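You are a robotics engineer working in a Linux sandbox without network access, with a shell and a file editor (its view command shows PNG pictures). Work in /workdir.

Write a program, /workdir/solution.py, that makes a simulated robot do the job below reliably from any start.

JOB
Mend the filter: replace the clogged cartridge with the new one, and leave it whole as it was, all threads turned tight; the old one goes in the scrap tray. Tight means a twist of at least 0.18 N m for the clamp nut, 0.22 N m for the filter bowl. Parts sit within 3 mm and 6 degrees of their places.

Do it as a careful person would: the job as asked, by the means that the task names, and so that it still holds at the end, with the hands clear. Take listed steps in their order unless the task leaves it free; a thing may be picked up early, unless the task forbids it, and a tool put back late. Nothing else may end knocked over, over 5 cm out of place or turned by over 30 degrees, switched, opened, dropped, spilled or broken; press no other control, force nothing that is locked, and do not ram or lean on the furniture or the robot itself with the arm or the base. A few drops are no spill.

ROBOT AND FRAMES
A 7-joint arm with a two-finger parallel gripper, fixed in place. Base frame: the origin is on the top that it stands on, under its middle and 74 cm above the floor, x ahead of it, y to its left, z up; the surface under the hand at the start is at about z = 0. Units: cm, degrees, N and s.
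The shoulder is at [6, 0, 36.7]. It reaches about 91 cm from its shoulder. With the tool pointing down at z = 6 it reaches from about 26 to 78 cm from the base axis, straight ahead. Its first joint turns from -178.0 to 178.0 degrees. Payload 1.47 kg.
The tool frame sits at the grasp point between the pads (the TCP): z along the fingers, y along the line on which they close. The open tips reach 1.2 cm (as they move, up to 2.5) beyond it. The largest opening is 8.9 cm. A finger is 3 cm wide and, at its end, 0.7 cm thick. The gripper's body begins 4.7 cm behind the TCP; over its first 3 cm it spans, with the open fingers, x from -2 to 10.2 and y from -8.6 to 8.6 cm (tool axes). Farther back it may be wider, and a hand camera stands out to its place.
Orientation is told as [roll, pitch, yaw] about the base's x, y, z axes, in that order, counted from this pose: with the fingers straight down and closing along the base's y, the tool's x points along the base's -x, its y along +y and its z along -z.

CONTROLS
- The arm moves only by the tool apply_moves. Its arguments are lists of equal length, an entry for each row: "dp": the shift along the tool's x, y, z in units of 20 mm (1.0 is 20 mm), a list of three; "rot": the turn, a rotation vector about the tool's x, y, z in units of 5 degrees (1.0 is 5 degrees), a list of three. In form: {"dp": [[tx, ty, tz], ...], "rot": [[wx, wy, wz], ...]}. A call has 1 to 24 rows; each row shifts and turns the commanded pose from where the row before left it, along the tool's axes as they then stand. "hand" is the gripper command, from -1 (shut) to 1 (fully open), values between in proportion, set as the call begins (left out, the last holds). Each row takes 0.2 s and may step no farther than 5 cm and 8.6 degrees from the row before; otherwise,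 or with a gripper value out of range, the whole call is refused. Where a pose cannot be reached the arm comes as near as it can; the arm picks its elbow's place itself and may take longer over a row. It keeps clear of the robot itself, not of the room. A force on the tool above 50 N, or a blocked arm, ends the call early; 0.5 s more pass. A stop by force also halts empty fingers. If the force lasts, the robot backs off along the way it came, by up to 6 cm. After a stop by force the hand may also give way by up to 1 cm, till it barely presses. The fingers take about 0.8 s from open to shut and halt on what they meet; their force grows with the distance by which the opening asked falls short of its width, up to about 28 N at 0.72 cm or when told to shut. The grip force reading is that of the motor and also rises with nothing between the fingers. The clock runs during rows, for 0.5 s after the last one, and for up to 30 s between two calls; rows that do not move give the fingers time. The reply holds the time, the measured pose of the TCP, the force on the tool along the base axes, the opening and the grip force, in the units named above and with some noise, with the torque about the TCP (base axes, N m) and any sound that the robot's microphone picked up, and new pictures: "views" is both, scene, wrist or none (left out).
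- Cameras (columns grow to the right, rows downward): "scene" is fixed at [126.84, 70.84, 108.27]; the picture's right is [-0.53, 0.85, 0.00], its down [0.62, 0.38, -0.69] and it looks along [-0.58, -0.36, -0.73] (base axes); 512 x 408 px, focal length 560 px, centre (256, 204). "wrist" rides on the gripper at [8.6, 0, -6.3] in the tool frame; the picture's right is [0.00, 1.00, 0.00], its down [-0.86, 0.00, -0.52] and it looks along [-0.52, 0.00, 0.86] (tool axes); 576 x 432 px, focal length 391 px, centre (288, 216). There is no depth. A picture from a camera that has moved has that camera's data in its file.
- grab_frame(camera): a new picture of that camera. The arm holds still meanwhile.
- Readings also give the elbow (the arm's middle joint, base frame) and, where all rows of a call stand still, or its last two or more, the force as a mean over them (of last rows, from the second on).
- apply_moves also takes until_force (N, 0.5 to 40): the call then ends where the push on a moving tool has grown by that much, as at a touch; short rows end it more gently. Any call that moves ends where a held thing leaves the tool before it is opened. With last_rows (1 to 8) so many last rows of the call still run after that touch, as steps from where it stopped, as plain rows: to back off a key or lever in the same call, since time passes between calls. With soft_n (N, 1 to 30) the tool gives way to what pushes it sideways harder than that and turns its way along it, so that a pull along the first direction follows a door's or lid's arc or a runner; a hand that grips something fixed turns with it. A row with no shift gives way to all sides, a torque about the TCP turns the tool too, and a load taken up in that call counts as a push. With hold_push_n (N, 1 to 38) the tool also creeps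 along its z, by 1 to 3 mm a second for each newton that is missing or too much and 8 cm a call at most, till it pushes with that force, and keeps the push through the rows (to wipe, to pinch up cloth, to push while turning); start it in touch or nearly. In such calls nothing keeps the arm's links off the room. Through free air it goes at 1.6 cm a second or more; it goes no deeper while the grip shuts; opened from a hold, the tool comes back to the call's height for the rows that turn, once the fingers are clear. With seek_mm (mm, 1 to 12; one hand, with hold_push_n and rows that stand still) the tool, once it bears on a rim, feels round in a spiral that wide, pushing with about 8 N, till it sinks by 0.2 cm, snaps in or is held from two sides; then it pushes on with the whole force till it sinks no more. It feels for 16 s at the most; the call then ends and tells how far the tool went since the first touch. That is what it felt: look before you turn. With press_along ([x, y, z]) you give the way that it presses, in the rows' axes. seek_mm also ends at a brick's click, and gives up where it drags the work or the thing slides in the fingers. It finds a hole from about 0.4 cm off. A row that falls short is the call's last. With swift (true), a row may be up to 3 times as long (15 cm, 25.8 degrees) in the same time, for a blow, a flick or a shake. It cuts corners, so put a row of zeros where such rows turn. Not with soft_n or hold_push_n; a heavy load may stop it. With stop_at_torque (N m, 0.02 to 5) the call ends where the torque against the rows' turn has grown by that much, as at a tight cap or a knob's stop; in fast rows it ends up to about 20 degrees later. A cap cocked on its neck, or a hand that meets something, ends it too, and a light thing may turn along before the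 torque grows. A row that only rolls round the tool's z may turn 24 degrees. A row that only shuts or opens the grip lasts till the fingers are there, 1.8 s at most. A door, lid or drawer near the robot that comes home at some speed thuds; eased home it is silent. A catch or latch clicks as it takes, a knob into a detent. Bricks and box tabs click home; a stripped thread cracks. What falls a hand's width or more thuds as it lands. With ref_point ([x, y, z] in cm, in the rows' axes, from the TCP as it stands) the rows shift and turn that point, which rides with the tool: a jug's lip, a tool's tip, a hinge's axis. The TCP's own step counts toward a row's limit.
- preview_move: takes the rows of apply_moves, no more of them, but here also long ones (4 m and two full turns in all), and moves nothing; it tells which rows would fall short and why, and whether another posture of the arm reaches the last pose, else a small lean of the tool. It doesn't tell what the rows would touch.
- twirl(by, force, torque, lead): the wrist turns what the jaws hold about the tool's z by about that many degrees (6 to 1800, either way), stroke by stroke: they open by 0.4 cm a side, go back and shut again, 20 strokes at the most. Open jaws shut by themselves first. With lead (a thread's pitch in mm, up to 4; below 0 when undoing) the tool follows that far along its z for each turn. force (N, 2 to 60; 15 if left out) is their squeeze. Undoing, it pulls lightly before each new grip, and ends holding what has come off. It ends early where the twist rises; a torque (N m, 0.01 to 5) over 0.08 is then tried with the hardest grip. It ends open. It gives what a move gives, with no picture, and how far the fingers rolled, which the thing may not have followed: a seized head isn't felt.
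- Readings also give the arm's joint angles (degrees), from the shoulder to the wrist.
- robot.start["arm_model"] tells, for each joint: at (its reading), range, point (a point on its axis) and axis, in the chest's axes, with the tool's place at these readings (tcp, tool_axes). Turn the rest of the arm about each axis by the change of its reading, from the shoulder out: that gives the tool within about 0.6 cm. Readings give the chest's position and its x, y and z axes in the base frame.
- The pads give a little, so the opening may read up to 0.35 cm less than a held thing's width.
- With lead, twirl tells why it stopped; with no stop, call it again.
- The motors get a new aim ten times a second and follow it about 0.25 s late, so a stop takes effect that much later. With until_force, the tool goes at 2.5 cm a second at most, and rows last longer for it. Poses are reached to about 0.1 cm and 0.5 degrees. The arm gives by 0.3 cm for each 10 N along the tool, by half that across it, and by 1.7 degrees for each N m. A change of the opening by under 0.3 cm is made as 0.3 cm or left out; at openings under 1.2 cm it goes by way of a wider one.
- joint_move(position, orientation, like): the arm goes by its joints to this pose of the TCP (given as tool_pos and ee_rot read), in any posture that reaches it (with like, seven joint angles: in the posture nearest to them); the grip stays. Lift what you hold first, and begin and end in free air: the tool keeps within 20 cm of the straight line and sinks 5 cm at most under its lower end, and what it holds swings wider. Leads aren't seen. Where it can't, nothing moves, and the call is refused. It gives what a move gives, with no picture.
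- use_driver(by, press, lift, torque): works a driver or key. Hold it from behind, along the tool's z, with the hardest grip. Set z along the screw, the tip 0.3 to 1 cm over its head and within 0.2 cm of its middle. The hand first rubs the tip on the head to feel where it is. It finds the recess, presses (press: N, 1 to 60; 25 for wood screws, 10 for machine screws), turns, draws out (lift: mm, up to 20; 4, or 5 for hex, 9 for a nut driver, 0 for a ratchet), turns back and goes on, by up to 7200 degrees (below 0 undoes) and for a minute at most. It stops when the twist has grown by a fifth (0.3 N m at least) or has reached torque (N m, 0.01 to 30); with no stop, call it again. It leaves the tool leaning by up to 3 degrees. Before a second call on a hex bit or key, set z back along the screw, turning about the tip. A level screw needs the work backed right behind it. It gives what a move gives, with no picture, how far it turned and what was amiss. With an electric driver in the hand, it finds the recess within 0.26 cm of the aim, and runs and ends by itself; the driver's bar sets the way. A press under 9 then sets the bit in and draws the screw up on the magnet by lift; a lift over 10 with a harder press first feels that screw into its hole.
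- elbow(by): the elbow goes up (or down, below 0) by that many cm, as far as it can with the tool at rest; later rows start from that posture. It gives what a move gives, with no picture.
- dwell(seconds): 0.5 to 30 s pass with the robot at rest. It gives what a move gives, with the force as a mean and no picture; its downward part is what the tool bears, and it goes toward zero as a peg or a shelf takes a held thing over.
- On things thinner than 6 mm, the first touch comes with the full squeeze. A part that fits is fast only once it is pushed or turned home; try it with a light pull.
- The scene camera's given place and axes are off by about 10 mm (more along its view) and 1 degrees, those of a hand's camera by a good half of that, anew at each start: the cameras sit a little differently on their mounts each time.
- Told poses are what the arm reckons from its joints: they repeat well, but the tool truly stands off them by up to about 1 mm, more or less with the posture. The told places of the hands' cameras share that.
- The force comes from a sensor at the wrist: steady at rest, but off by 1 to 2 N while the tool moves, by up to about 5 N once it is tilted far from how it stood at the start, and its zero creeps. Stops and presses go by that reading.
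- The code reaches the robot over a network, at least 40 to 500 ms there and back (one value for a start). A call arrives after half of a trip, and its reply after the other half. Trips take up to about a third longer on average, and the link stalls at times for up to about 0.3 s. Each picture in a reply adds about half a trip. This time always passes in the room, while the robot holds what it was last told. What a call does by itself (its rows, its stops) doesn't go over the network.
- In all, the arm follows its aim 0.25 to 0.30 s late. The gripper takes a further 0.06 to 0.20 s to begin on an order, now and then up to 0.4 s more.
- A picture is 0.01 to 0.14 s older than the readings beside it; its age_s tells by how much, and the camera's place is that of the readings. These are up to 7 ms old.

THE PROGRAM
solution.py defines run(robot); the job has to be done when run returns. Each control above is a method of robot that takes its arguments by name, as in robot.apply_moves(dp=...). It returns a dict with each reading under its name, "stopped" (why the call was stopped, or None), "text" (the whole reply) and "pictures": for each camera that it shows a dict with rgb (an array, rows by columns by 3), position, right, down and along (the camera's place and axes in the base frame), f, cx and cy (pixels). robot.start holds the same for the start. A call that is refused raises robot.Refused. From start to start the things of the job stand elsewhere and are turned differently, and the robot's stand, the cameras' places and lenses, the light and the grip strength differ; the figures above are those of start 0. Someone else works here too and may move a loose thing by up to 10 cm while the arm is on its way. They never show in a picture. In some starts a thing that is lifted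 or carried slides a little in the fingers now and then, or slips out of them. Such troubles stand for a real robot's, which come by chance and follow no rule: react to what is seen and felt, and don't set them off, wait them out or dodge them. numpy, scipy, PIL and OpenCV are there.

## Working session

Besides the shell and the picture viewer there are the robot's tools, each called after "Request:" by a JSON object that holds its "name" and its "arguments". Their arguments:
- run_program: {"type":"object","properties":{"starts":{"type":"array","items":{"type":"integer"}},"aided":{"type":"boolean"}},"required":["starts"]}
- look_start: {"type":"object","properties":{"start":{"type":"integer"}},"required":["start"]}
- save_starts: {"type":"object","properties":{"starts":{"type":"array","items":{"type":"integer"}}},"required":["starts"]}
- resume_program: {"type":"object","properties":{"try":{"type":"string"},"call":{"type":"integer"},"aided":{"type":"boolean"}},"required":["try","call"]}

Start 0 reads:
time: 0.0
tool_pos: [25.78, 32.6, 40.77]
ee_rot: [0.1, -0.1, 0.1]
contact_force: [0.0, 0.0, 0.0]
wrist_torque: [0.0, 0.0, 0.0]
gripper_width: 8.87
grasp_force: 0.1
joint angles: [49.7, -19.3, 7.6, 123.0, 2.6, 76.0, -123.8]
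elbow: [2.38, -3.21, 66.1]
chest position: [0.0, 0.01, 36.7]
chest axes: [[1.0, -0.0002, 0.0], [0.0002, 1.0, 0.0], [0.0, 0.0, 1.0]]
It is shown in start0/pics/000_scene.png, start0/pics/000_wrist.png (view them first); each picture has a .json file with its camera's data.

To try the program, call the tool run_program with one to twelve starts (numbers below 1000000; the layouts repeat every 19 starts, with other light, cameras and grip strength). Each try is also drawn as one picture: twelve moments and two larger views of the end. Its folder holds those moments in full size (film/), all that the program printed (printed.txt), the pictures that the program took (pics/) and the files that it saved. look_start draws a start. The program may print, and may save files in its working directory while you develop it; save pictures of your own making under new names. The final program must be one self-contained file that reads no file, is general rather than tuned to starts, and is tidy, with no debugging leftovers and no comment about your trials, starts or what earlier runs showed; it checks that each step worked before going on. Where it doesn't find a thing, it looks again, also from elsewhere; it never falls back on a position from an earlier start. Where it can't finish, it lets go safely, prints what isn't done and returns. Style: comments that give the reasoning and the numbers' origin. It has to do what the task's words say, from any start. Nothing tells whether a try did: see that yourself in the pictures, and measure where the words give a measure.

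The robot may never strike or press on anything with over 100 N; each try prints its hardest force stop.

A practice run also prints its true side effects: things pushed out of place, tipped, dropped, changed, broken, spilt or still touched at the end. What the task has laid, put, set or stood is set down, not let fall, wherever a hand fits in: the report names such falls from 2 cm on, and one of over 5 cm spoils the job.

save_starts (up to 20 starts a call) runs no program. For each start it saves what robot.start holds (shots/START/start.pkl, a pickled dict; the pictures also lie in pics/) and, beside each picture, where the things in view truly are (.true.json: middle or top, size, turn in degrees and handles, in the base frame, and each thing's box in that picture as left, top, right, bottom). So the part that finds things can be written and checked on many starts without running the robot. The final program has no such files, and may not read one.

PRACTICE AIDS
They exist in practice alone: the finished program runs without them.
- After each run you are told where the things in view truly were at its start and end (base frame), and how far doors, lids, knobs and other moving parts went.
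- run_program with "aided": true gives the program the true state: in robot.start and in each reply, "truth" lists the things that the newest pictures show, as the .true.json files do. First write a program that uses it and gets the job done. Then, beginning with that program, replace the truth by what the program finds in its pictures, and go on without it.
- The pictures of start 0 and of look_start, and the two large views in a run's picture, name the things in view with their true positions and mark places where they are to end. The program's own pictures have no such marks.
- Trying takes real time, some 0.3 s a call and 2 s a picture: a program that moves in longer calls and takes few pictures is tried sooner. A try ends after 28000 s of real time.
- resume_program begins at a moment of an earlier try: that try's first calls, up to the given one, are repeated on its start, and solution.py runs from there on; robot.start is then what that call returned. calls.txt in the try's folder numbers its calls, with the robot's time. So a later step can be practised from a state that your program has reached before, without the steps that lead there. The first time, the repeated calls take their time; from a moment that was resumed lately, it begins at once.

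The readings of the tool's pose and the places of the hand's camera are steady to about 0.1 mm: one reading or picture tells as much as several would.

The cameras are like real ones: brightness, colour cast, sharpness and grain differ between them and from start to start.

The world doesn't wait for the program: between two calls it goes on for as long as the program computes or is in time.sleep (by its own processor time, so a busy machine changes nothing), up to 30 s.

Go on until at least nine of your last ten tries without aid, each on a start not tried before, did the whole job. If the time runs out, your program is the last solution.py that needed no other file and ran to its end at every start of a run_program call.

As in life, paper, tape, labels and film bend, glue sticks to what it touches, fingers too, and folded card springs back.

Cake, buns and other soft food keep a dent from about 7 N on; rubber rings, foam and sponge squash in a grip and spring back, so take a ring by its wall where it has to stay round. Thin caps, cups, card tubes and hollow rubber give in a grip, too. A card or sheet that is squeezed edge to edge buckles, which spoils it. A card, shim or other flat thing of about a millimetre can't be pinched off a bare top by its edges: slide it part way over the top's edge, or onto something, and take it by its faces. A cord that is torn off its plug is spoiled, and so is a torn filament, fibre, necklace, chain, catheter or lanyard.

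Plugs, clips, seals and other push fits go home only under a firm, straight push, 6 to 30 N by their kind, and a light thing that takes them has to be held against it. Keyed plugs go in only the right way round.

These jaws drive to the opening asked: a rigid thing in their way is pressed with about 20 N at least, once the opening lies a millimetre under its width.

```bash
cd /workdir; ls -laR . | head -50; cat start0/pics/*.json; nproc; python3 -V
```

```text
.:
total 16
drwxr-xr-x  4 agent agent 4096 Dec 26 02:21 .
drwxr-xr-x 22 root  root  4096 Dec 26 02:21 ..
drwxr-xr-x  2 agent agent 4096 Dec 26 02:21 pics
drwxr-xr-x  3 agent agent 4096 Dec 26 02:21 start0

./pics:
total 8
drwxr-xr-x 2 agent agent 4096 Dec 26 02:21 .
drwxr-xr-x 4 agent agent 4096 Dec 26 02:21 ..

./start0:
total 12
drwxr-xr-x 3 agent agent 4096 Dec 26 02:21 .
drwxr-xr-x 4 agent agent 4096 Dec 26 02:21 ..
drwxr-xr-x 2 agent agent 4096 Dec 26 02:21 pics

./start0/pics:
total 624
drwxr-xr-x 2 agent agent   4096 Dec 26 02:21 .
drwxr-xr-x 3 agent agent   4096 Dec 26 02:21 ..
-rw-r--r-- 1 agent agent    197 Jan  1  1970 000_scene.json
-rw-r--r-- 1 agent agent 302342 Jan  1  1970 000_scene.png
-rw-r--r-- 1 agent agent    192 Jan  1  1970 000_wrist.json
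-rw-r--r-- 1 agent agent 319428 Jan  1  1970 000_wrist.png
{"position": [126.84, 70.84, 108.27], "right": [-0.5275, 0.8496, 0.0], "down": [0.6177, 0.3835, -0.6866], "along": [-0.5833, -0.3621, -0.7271], "f": 560.5, "cx": 256.0, "cy": 204.0, "age_s": 0.064}{"position": [17.08, 32.57, 47.07], "right": [-0.0025, 1.0, 0.0015], "down": [0.8556, 0.0014, 0.5177], "along": [0.5176, 0.0026, -0.8556], "f": 390.8, "cx": 288.0, "cy": 216.0, "age_s": 0.049}2
Python 3.13.15
```

View /workdir/start0/pics/000_scene.png

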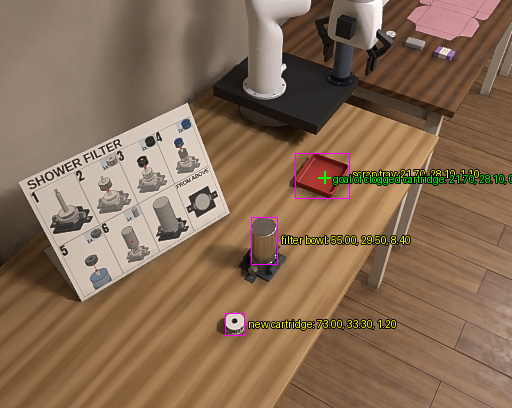

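View /workdir/start0/pics/000_wrist.png

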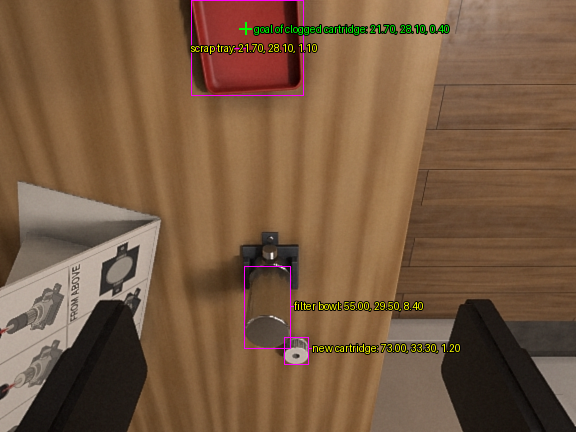

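Request:
{"name": "save_starts", "arguments": {"starts": [0,1,2,3,4,5,6,7,8,9,10,11,12,13,14,15,16,17,18]}}

```text
shots/0: start.pkl, pics/000_scene.true.json, pics/000_wrist.true.json
shots/1: start.pkl, pics/000_scene.true.json, pics/000_wrist.true.json
shots/2: start.pkl, pics/000_scene.true.json, pics/000_wrist.true.json
shots/3: start.pkl, pics/000_scene.true.json, pics/000_wrist.true.json
shots/4: start.pkl, pics/000_scene.true.json, pics/000_wrist.true.json
shots/5: start.pkl, pics/000_scene.true.json, pics/000_wrist.true.json
shots/6: start.pkl, pics/000_scene.true.json, pics/000_wrist.true.json
shots/7: start.pkl, pics/000_scene.true.json, pics/000_wrist.true.json
shots/8: start.pkl, pics/000_scene.true.json, pics/000_wrist.true.json
shots/9: start.pkl, pics/000_scene.true.json, pics/000_wrist.true.json
shots/10: start.pkl, pics/000_scene.true.json, pics/000_wrist.true.json
shots/11: start.pkl, pics/000_scene.true.json, pics/000_wrist.true.json
shots/12: start.pkl, pics/000_scene.true.json, pics/000_wrist.true.json
shots/13: start.pkl, pics/000_scene.true.json, pics/000_wrist.true.json
shots/14: start.pkl, pics/000_scene.true.json, pics/000_wrist.true.json
shots/15: start.pkl, pics/000_scene.true.json, pics/000_wrist.true.json
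shots/16: start.pkl, pics/000_scene.true.json, pics/000_wrist.true.json
shots/17: start.pkl, pics/000_scene.true.json, pics/000_wrist.true.json
shots/18: start.pkl, pics/000_scene.true.json, pics/000_wrist.true.json
```

```bash
cd /workdir; python3 -c "
from PIL import Image
im=Image.open('start0/pics/000_scene.png'); im.crop((10,95,240,305)).resize((1380,1260),Image.LANCZOS).save('/tmp/a.png')"; ls -R shots | head -30; pip list 2>/dev/null
```

```text
shots:
0
1
10
11
12
13
14
15
16
17
18
2
3
4
5
6
7
8
9

shots/0:
pics
start.pkl

shots/0/pics:
000_scene.json
000_scene.png
000_scene.true.json
000_wrist.json
```

View /tmp/a.png

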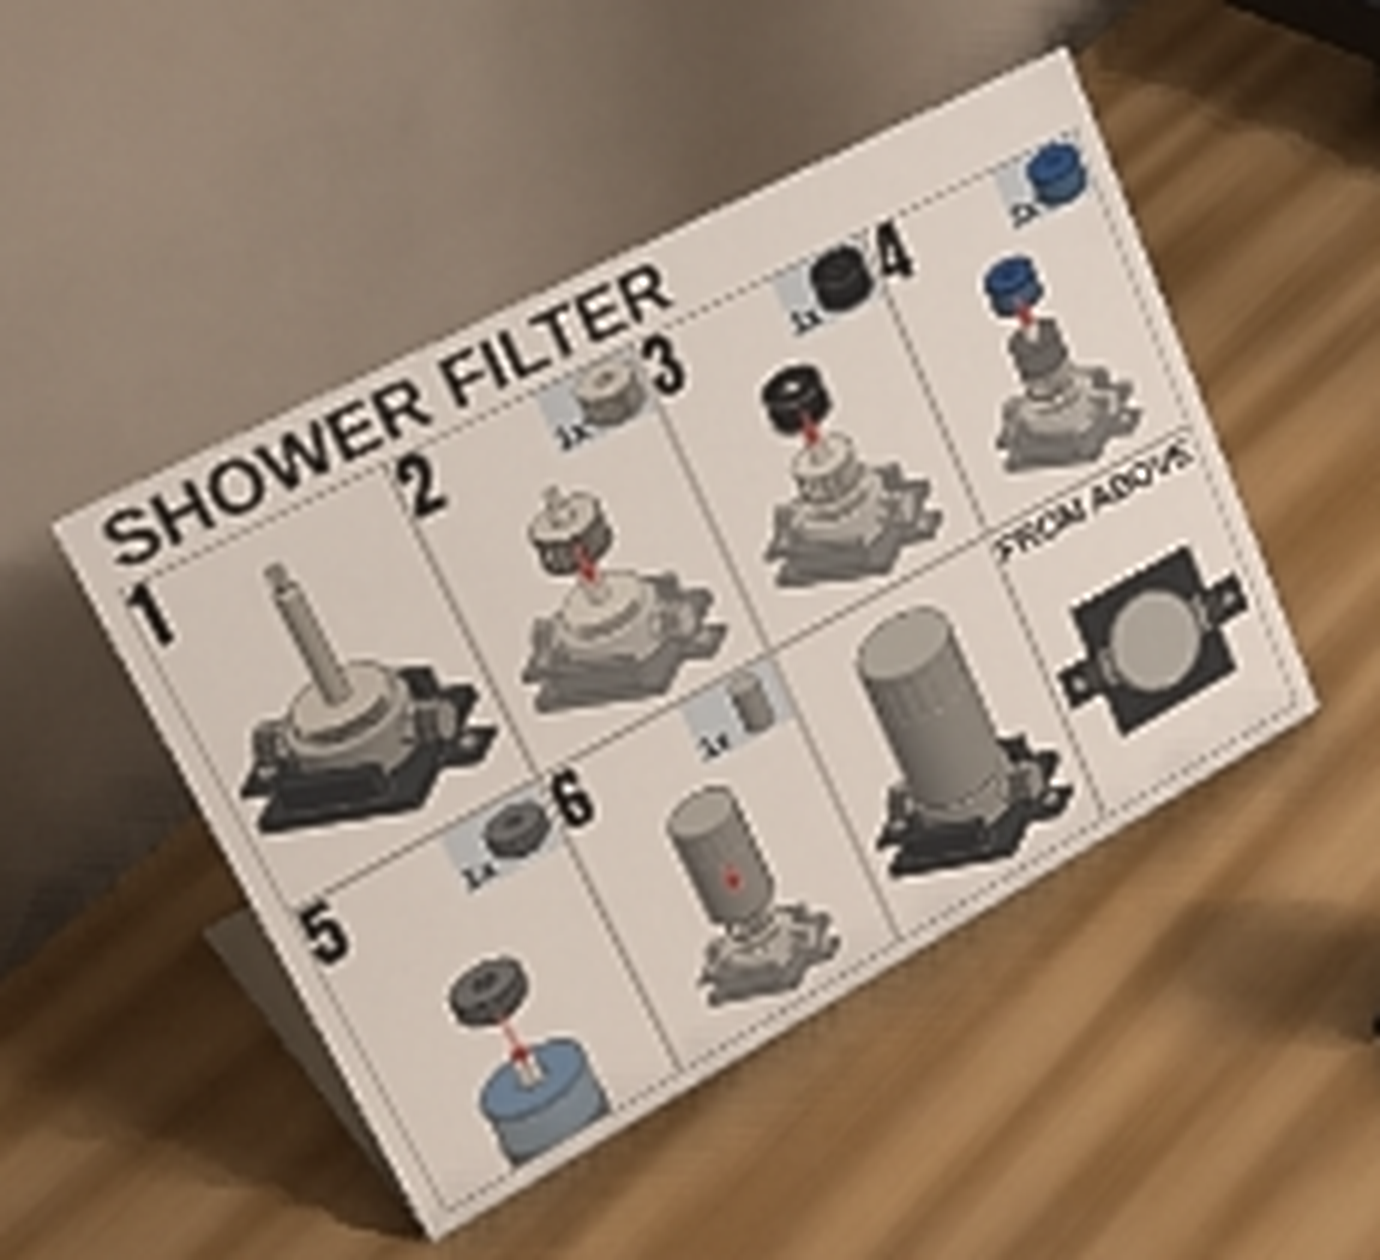

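```bash
cd /workdir; cat shots/0/pics/*.true.json; echo; python3 -c "
import pickle,json
s=pickle.load(open('shots/0/start.pkl','rb'))
for k,v in s.items():
    if k!='pictures': print(k,v)
for i in range(19):
    t=json.load(open(f'shots/{i}/pics/000_scene.true.json'))
    print(i,t)
"
python3 -c "
from PIL import Image
for n,(a,b) in enumerate([(0,9),(9,19)]):
  W=Image.new('RGB',(512*4,408*3))
  for j,i in enumerate(range(a,b)):
    W.paste(Image.open(f'shots/{i}/pics/000_scene.png'),(512*(j%4),408*(j//4)))
  W.save(f'/tmp/s{n}.png')
  W=Image.new('RGB',(576*4,432*3))
  for j,i in enumerate(range(a,b)):
    W.paste(Image.open(f'shots/{i}/pics/000_wrist.png'),(576*(j%4),432*(j//4)))
  W.save(f'/tmp/w{n}.png')
"
```

```text
{"time_s": 0.0, "things": [{"name": "new cartridge", "centre": [73.0, 33.3, 1.2], "size": [4.2, 4.2, 2.3], "yaw": 83.0, "tilt": 0, "foot_top_z": [0.0, 2.3], "box": [225, 313, 244, 335]}, {"name": "filter bowl", "centre": [55.0, 29.5, 8.4], "size": [5.8, 5.8, 9.9], "yaw": 180.0, "tilt": 0, "foot_top_z": [3.4, 13.3], "box": [251, 217, 277, 264]}, {"name": "scrap", "top": [21.7, 28.1, 0.4], "size": [12.4, 10.4], "yaw": -176.0}, {"name": "scrap tray", "centre": [21.7, 28.1, 1.1], "size": [13.0, 11.0, 2.2], "yaw": -176.0, "tilt": 0, "foot_top_z": [0.0, 2.2], "box": [295, 153, 349, 198]}]}{"time_s": 0.0, "things": [{"name": "new cartridge", "centre": [73.0, 33.3, 1.2], "size": [4.2, 4.2, 2.3], "yaw": 83.0, "tilt": 0, "foot_top_z": [0.0, 2.3], "box": [284, 337, 308, 364]}, {"name": "filter bowl", "centre": [55.0, 29.5, 8.4], "size": [5.8, 5.8, 9.9], "yaw": 180.0, "tilt": 0, "foot_top_z": [3.4, 13.3], "box": [244, 266, 290, 348]}, {"name": "scrap", "top": [21.7, 28.1, 0.4], "size": [12.4, 10.4], "yaw": -176.0}, {"name": "scrap tray", "centre": [21.7, 28.1,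 1.1], "size": [13.0, 11.0, 2.2], "yaw": -176.0, "tilt": 0, "foot_top_z": [0.0, 2.2], "box": [191, 0, 303, 95]}]}
stopped None
text time: 0.0
tool_pos: [25.78, 32.6, 40.77]
ee_rot: [0.1, -0.1, 0.1]
contact_force: [0.0, 0.0, 0.0]
wrist_torque: [0.0, 0.0, 0.0]
gripper_width: 8.87
grasp_force: 0.1
joint angles: [49.7, -19.3, 7.6, 123.0, 2.6, 76.0, -123.8]
elbow: [2.38, -3.21, 66.1]
chest position: [0.0, 0.01, 36.7]
chest axes: [[1.0, -0.0002, 0.0], [0.0002, 1.0, 0.0], [0.0, 0.0, 1.0]]
time 0.0
tool_pos [25.78, 32.6, 40.77]
ee_rot [0.1, -0.1, 0.1]
contact_force [0.0, 0.0, 0.0]
wrist_torque [0.0, 0.0, 0.0]
gripper_width 8.87
grasp_force 0.1
joint angles [49.7, -19.3, 7.6, 123.0, 2.6, 76.0, -123.8]
elbow [2.38, -3.21, 66.1]
chest position [0.0, 0.01, 36.7]
chest axes [[1.0, -0.0002, 0.0], [0.0002, 1.0, 0.0], [0.0, 0.0, 1.0]]
arm_model {'at': [49.75, -19.32, 7.64, 122.98, 2.63, 76.04, -123.76], 'range': [[-175.0, 175.0], [-116.0, 118.0], [-175.0, 175.0], [-3.0, 181.0], [-175.0, 175.0], [-95.0, 178.0], [-175.0, 175.0]], 'point': [[6.0, 0.0, 0.0], [6.0, 0.0, 0.0], [-0.26, -7.4, 27.65], [2.38, -3.2, 29.37], [21.54, 26.22, 28.72], [21.54, 26.22, 28.72], [25.77, 32.56, 19.04]], 'axis': [[0.0, 0.0, 1.0], [-0.7632, 0.6462, 0.0], [-0.2138, -0.2525, 0.9437], [-0.8375, 0.5447, -0.044], [0.5383, 0.8083, -0.2386], [-0.8323, 0.5544, 0.0006], [0.001, 0.0025, -1.0]], 'slides': [False, False, False, False, False, False, False], 'tcp': [25.78, 32.6, 4.06], 'tool_axes': [[-1.0, -0.0016, -0.001], [-0.0016, 1.0, 0.0025], [0.001, 0.0025, -1.0]]}
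0 {'time_s': 0.0, 'things': [{'name': 'new cartridge', 'centre': [73.0, 33.3, 1.2], 'size': [4.2, 4.2, 2.3], 'yaw': 83.0, 'tilt': 0, 'foot_top_z': [0.0, 2.3], 'box': [225, 313, 244, 335]}, {'name': 'filter bowl', 'centre': [55.0, 29.5, 8.4], 'size': [5.8, 5.8, 9.9], 'yaw': 180.0, 'tilt': 0, 'foot_top_z': [3.4, 13.3], 'box': [251, 217, 277, 264]}, {'name': 'scrap', 'top': [21.7, 28.1, 0.4], 'size': [12.4, 10.4], 'yaw': -176.0}, {'name': 'scrap tray', 'centre': [21.7, 28.1, 1.1], 'size': [13.0, 11.0, 2.2], 'yaw': -176.0, 'tilt': 0, 'foot_top_z': [0.0, 2.2], 'box': [295, 153, 349, 198]}]}
1 {'time_s': 0.0, 'things': [{'name': 'new cartridge', 'centre': [41.7, -69.3, 1.2], 'size': [4.2, 4.2, 2.3], 'yaw': 47.0, 'tilt': 0, 'foot_top_z': [0.0, 2.3], 'box': [190, 159, 208, 177]}, {'name': 'filter bowl', 'centre': [29.5, -45.0, 8.4], 'size': [5.8, 5.8, 9.9], 'yaw': 90.0, 'tilt': 0, 'foot_top_z': [3.4, 13.3], 'box': [293, 150, 322, 199]}, {'name': 'scrap', 'top': [36.6, -11.2, 0.4], 'size': [12.4, 10.4], 'yaw': 98.0}, {'name': 'scrap tray', 'centre': [36.6, -11.2, 1.1], 'size': [13.0, 11.0, 2.2], 'yaw': 98.0, 'tilt': 0, 'foot_top_z': [0.0, 2.2], 'box': [364, 275, 452, 354]}]}
2 {'time_s': 0.0, 'things': [{'name': 'new cartridge', 'centre': [-0.4, -23.7, 1.2], 'size': [4.2, 4.2, 2.3], 'yaw': -162.0, 'tilt': 0, 'foot_top_z': [0.0, 2.3], 'box': [158, 293, 176, 312]}, {'name': 'filter bowl', 'centre': [35.0, -29.5, 8.4], 'size': [5.8, 5.8, 9.9], 'yaw': 0.0, 'tilt': 0, 'foot_top_z': [3.4, 13.3], 'box': [241, 174, 263, 210]}, {'name': 'scrap', 'top': [70.5, -26.3, 0.4], 'size': [12.4, 10.4], 'yaw': -1.0}, {'name': 'leaflet', 'centre': [47.2, 3.0, 13.3], 'size': [42.0, 19.3, 26.5], 'yaw': -16.0, 'tilt': 0, 'foot_top_z': [0.0, 26.5], 'box': [88, 42, 248, 194]}]}
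3 {'time_s': 0.0, 'things': [{'name': 'new cartridge', 'centre': [69.2, 22.5, 1.2], 'size': [4.2, 4.2, 2.3], 'yaw': 72.0, 'tilt': 0, 'foot_top_z': [0.0, 2.3], 'box': [167, 319, 188, 342]}, {'name': 'filter bowl', 'centre': [55.0, 29.5, 8.4], 'size': [5.8, 5.8, 9.9], 'yaw': 180.0, 'tilt': 0, 'foot_top_z': [3.4, 13.3], 'box': [230, 263, 258, 309]}, {'name': 'scrap', 'top': [22.5, 18.6, 0.4], 'size': [12.4, 10.4], 'yaw': -147.0}, {'name': 'leaflet', 'centre': [63.8, 3.1, 13.3], 'size': [42.0, 19.3, 26.5], 'yaw': -173.0, 'tilt': 0, 'foot_top_z': [0.0, 26.5], 'box': [11, 123, 218, 361]}]}
4 {'time_s': 0.0, 'things': [{'name': 'new cartridge', 'centre': [59.3, 33.5, 1.2], 'size': [4.2, 4.2, 2.3], 'yaw': 149.0, 'tilt': 0, 'foot_top_z': [0.0, 2.3], 'box': [224, 199, 246, 222]}, {'name': 'filter bowl', 'centre': [50.0, 29.5, 8.4], 'size': [5.8, 5.8, 9.9], 'yaw': 180.0, 'tilt': 0, 'foot_top_z': [3.4, 13.3], 'box': [259, 168, 294, 233]}, {'name': 'scrap', 'top': [27.7, 27.8, 0.4], 'size': [12.4, 10.4], 'yaw': 146.0}, {'name': 'scrap tray', 'centre': [27.7, 27.8, 1.1], 'size': [13.0, 11.0, 2.2], 'yaw': 146.0, 'tilt': 0, 'foot_top_z': [0.0, 2.2], 'box': [312, 277, 391, 357]}]}
5 {'time_s': 0.0, 'things': [{'name': 'new cartridge', 'centre': [50.3, 32.9, 1.2], 'size': [4.2, 4.2, 2.3], 'yaw': -139.0, 'tilt': 0, 'foot_top_z': [0.0, 2.3], 'box': [285, 311, 312, 340]}, {'name': 'filter bowl', 'centre': [50.0, 19.5, 8.4], 'size': [5.8, 5.8, 9.9], 'yaw': 180.0, 'tilt': 0, 'foot_top_z': [3.4, 13.3], 'box': [204, 227, 243, 297]}, {'name': 'scrap', 'top': [31.6, 22.1, 0.4], 'size': [12.4, 10.4], 'yaw': 149.0}, {'name': 'scrap tray', 'centre': [31.6, 22.1, 1.1], 'size': [13.0, 11.0, 2.2], 'yaw': 149.0, 'tilt': 0, 'foot_top_z': [0.0, 2.2], 'box': [248, 215, 333, 271]}]}
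6 {'time_s': 0.0, 'things': [{'name': 'new cartridge', 'centre': [65.1, -15.3, 1.2], 'size': [4.2, 4.2, 2.3], 'yaw': 66.0, 'tilt': 0, 'foot_top_z': [0.0, 2.3], 'box': [236, 290, 256, 314]}, {'name': 'filter bowl', 'centre': [52.7, -10.9, 8.4], 'size': [5.8, 5.8, 9.9], 'yaw': 135.0, 'tilt': 0, 'foot_top_z': [3.4, 13.3], 'box': [242, 206, 271, 253]}, {'name': 'scrap', 'top': [29.5, 14.6, 0.4], 'size': [12.4, 10.4], 'yaw': 138.0}, {'name': 'leaflet', 'centre': [41.2, -40.2, 13.3], 'size': [42.0, 19.3, 26.5], 'yaw': 122.0, 'tilt': 0, 'foot_top_z': [0.0, 26.5], 'box': [0, 82, 218, 314]}]}
7 {'time_s': 0.0, 'things': [{'name': 'new cartridge', 'centre': [32.3, -77.7, 1.2], 'size': [4.2, 4.2, 2.3], 'yaw': -98.0, 'tilt': 0, 'foot_top_z': [0.0, 2.3], 'box': [234, 350, 259, 379]}, {'name': 'filter bowl', 'centre': [19.5, -50.0, 8.4], 'size': [5.8, 5.8, 9.9], 'yaw': 90.0, 'tilt': 0, 'foot_top_z': [3.4, 13.3], 'box': [240, 196, 267, 247]}, {'name': 'scrap', 'top': [8.9, -23.6, 0.4], 'size': [12.4, 10.4], 'yaw': 86.0}, {'name': 'leaflet', 'centre': [-8.5, -62.6, 13.3], 'size': [42.0, 19.3, 26.5], 'yaw': 93.0, 'tilt': 0, 'foot_top_z': [0.0, 26.5], 'box': [0, 102, 204, 327]}, {'name': 'scrap tray', 'centre': [8.9, -23.6, 1.1], 'size': [13.0, 11.0, 2.2], 'yaw': 86.0, 'tilt': 0, 'foot_top_z': [0.0, 2.2], 'box': [237, 159, 291, 196]}]}
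8 {'time_s': 0.0, 'things': [{'name': 'new cartridge', 'centre': [64.4, 34.3, 1.2], 'size': [4.2, 4.2, 2.3], 'yaw': -83.0, 'tilt': 0, 'foot_top_z': [0.0, 2.3], 'box': [211, 324, 236, 352]}, {'name': 'filter bowl', 'centre': [55.0, 24.5, 8.4], 'size': [5.8, 5.8, 9.9], 'yaw': 180.0, 'tilt': 0, 'foot_top_z': [3.4, 13.3], 'box': [203, 223, 237, 281]}, {'name': 'scrap', 'top': [20.8, 25.5, 0.4], 'size': [12.4, 10.4], 'yaw': 149.0}, {'name': 'scrap tray', 'centre': [20.8, 25.5, 1.1], 'size': [13.0, 11.0, 2.2], 'yaw': 149.0, 'tilt': 0, 'foot_top_z': [0.0, 2.2], 'box': [299, 166, 369, 213]}]}
9 {'time_s': 0.0, 'things': [{'name': 'new cartridge', 'centre': [53.7, 44.1, 1.2], 'size': [4.2, 4.2, 2.3], 'yaw': 158.0, 'tilt': 0, 'foot_top_z': [0.0, 2.3], 'box': [300, 288, 322, 313]}, {'name': 'filter bowl', 'centre': [50.0, 29.5, 8.4], 'size': [5.8, 5.8, 9.9], 'yaw': 180.0, 'tilt': 0, 'foot_top_z': [3.4, 13.3], 'box': [243, 205, 274, 258]}, {'name': 'scrap', 'top': [28.0, 17.5, 0.4], 'size': [12.4, 10.4], 'yaw': -164.0}, {'name': 'scrap tray', 'centre': [28.0, 17.5, 1.1], 'size': [13.0, 11.0, 2.2], 'yaw': -164.0, 'tilt': 0, 'foot_top_z': [0.0, 2.2], 'box': [239, 142, 297, 192]}, {'name': 'leaflet', 'centre': [56.6, -4.7, 13.3], 'size': [42.0, 19.3, 26.5], 'yaw': 172.0, 'tilt': 0, 'foot_top_z': [0.0, 26.5], 'box': [0, 56, 213, 290]}]}
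10 {'time_s': 0.0, 'things': [{'name': 'new cartridge', 'centre': [62.2, 34.7, 1.2], 'size': [4.2, 4.2, 2.3], 'yaw': 7.0, 'tilt': 0, 'foot_top_z': [0.0, 2.3], 'box': [212, 336, 241, 368]}, {'name': 'filter bowl', 'centre': [50.0, 24.5, 8.4], 'size': [5.8, 5.8, 9.9], 'yaw': 180.0, 'tilt': 0, 'foot_top_z': [3.4, 13.3], 'box': [196, 214, 234, 282]}, {'name': 'scrap', 'top': [31.5, 16.8, 0.4], 'size': [12.4, 10.4], 'yaw': -166.0}, {'name': 'scrap tray', 'centre': [31.5, 16.8, 1.1], 'size': [13.0, 11.0, 2.2], 'yaw': -166.0, 'tilt': 0, 'foot_top_z': [0.0, 2.2], 'box': [209, 192, 272, 241]}, {'name': 'leaflet', 'centre': [43.0, -9.5, 13.3], 'size': [42.0, 19.3, 26.5], 'yaw': -165.0, 'tilt': 0, 'foot_top_z': [0.0, 26.5], 'box': [0, 52, 185, 282]}]}
11 {'time_s': 0.0, 'things': [{'name': 'new cartridge', 'centre': [52.0, 5.3, 1.2], 'size': [4.2, 4.2, 2.3], 'yaw': -48.0, 'tilt': 0, 'foot_top_z': [0.0, 2.3], 'box': [279, 226, 299, 247]}, {'name': 'filter bowl', 'centre': [55.0, -9.5, 8.4], 'size': [5.8, 5.8, 9.9], 'yaw': 0.0, 'tilt': 0, 'foot_top_z': [3.4, 13.3], 'box': [215, 210, 247, 270]}, {'name': 'scrap', 'top': [73.3, -1.5, 0.4], 'size': [12.4, 10.4], 'yaw': 0.0}]}
12 {'time_s': 0.0, 'things': [{'name': 'new cartridge', 'centre': [43.5, 58.2, 1.2], 'size': [4.2, 4.2, 2.3], 'yaw': 56.0, 'tilt': 0, 'foot_top_z': [0.0, 2.3], 'box': [243, 163, 261, 182]}, {'name': 'filter bowl', 'centre': [25.1, 52.7, 8.4], 'size': [5.8, 5.8, 9.9], 'yaw': -135.0, 'tilt': 0, 'foot_top_z': [3.4, 13.3], 'box': [226, 178, 256, 233]}, {'name': 'scrap', 'top': [6.9, 45.2, 0.4], 'size': [12.4, 10.4], 'yaw': -102.0}, {'name': 'leaflet', 'centre': [46.9, 25.7, 13.3], 'size': [42.0, 19.3, 26.5], 'yaw': -125.0, 'tilt': 0, 'foot_top_z': [0.0, 26.5], 'box': [301, 63, 502, 285]}]}
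13 {'time_s': 0.0, 'things': [{'name': 'new cartridge', 'centre': [72.4, 40.5, 1.2], 'size': [4.2, 4.2, 2.3], 'yaw': -79.0, 'tilt': 0, 'foot_top_z': [0.0, 2.3], 'box': [229, 351, 255, 381]}, {'name': 'filter bowl', 'centre': [55.0, 29.5, 8.4], 'size': [5.8, 5.8, 9.9], 'yaw': 180.0, 'tilt': 0, 'foot_top_z': [3.4, 13.3], 'box': [213, 216, 246, 276]}, {'name': 'scrap', 'top': [37.2, 36.4, 0.4], 'size': [12.4, 10.4], 'yaw': -143.0}, {'name': 'scrap tray', 'centre': [37.2, 36.4, 1.1], 'size': [13.0, 11.0, 2.2], 'yaw': -143.0, 'tilt': 0, 'foot_top_z': [0.0, 2.2], 'box': [268, 203, 331, 254]}]}
14 {'time_s': 0.0, 'things': [{'name': 'new cartridge', 'centre': [24.0, 33.7, 1.2], 'size': [4.2, 4.2, 2.3], 'yaw': 99.0, 'tilt': 0, 'foot_top_z': [0.0, 2.3], 'box': [166, 297, 193, 326]}, {'name': 'filter bowl', 'centre': [14.5, 40.0, 8.4], 'size': [5.8, 5.8, 9.9], 'yaw': 90.0, 'tilt': 0, 'foot_top_z': [3.4, 13.3], 'box': [139, 202, 182, 262]}, {'name': 'scrap', 'top': [24.3, 68.5, 0.4], 'size': [12.4, 10.4], 'yaw': 61.0}, {'name': 'leaflet', 'centre': [-13.1, 52.4, 13.3], 'size': [42.0, 19.3, 26.5], 'yaw': 87.0, 'tilt': 0, 'foot_top_z': [0.0, 26.5], 'box': [0, 0, 223, 230]}]}
15 {'time_s': 0.0, 'things': [{'name': 'new cartridge', 'centre': [11.0, -57.1, 1.2], 'size': [4.2, 4.2, 2.3], 'yaw': 119.0, 'tilt': 0, 'foot_top_z': [0.0, 2.3], 'box': [168, 283, 189, 305]}, {'name': 'filter bowl', 'centre': [19.5, -50.0, 8.4], 'size': [5.8, 5.8, 9.9], 'yaw': 90.0, 'tilt': 0, 'foot_top_z': [3.4, 13.3], 'box': [212, 247, 243, 298]}, {'name': 'scrap', 'top': [15.4, -17.5, 0.4], 'size': [12.4, 10.4], 'yaw': 115.0}, {'name': 'scrap tray', 'centre': [15.4, -17.5, 1.1], 'size': [13.0, 11.0, 2.2], 'yaw': 115.0, 'tilt': 0, 'foot_top_z': [0.0, 2.2], 'box': [278, 181, 331, 227]}]}
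16 {'time_s': 0.0, 'things': [{'name': 'new cartridge', 'centre': [63.1, 11.5, 1.2], 'size': [4.2, 4.2, 2.3], 'yaw': -119.0, 'tilt': 0, 'foot_top_z': [0.0, 2.3], 'box': [105, 312, 135, 343]}, {'name': 'filter bowl', 'centre': [50.0, 19.5, 8.4], 'size': [5.8, 5.8, 9.9], 'yaw': 180.0, 'tilt': 0, 'foot_top_z': [3.4, 13.3], 'box': [192, 232, 233, 304]}, {'name': 'scrap', 'top': [31.4, 20.6, 0.4], 'size': [12.4, 10.4], 'yaw': 168.0}, {'name': 'scrap tray', 'centre': [31.4, 20.6, 1.1], 'size': [13.0, 11.0, 2.2], 'yaw': 168.0, 'tilt': 0, 'foot_top_z': [0.0, 2.2], 'box': [244, 211, 333, 276]}, {'name': 'leaflet', 'centre': [53.2, -8.0, 13.3], 'size': [42.0, 19.3, 26.5], 'yaw': -168.0, 'tilt': 0, 'foot_top_z': [0.0, 26.5], 'box': [0, 62, 195, 350]}]}
17 {'time_s': 0.0, 'things': [{'name': 'new cartridge', 'centre': [52.6, 12.4, 1.2], 'size': [4.2, 4.2, 2.3], 'yaw': 50.0, 'tilt': 0, 'foot_top_z': [0.0, 2.3], 'box': [130, 283, 154, 308]}, {'name': 'filter bowl', 'centre': [45.0, 24.5, 8.4], 'size': [5.8, 5.8, 9.9], 'yaw': 180.0, 'tilt': 0, 'foot_top_z': [3.4, 13.3], 'box': [196, 245, 231, 308]}, {'name': 'scrap', 'top': [25.6, 32.6, 0.4], 'size': [12.4, 10.4], 'yaw': -176.0}, {'name': 'leaflet', 'centre': [46.0, -9.5, 13.3], 'size': [42.0, 19.3, 26.5], 'yaw': 177.0, 'tilt': 0, 'foot_top_z': [0.0, 26.5], 'box': [0, 92, 205, 308]}]}
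18 {'time_s': 0.0, 'things': [{'name': 'new cartridge', 'centre': [64.2, 40.3, 1.2], 'size': [4.2, 4.2, 2.3], 'yaw': -175.0, 'tilt': 0, 'foot_top_z': [0.0, 2.3], 'box': [118, 325, 145, 354]}, {'name': 'filter bowl', 'centre': [45.0, 29.5, 8.4], 'size': [5.8, 5.8, 9.9], 'yaw': 180.0, 'tilt': 0, 'foot_top_z': [3.4, 13.3], 'box': [178, 196, 213, 254]}, {'name': 'scrap', 'top': [9.9, 30.0, 0.4], 'size': [12.4, 10.4], 'yaw': 154.0}, {'name': 'scrap tray', 'centre': [9.9, 30.0, 1.1], 'size': [13.0, 11.0, 2.2], 'yaw': 154.0, 'tilt': 0, 'foot_top_z': [0.0, 2.2], 'box': [302, 167, 368, 209]}]}
```

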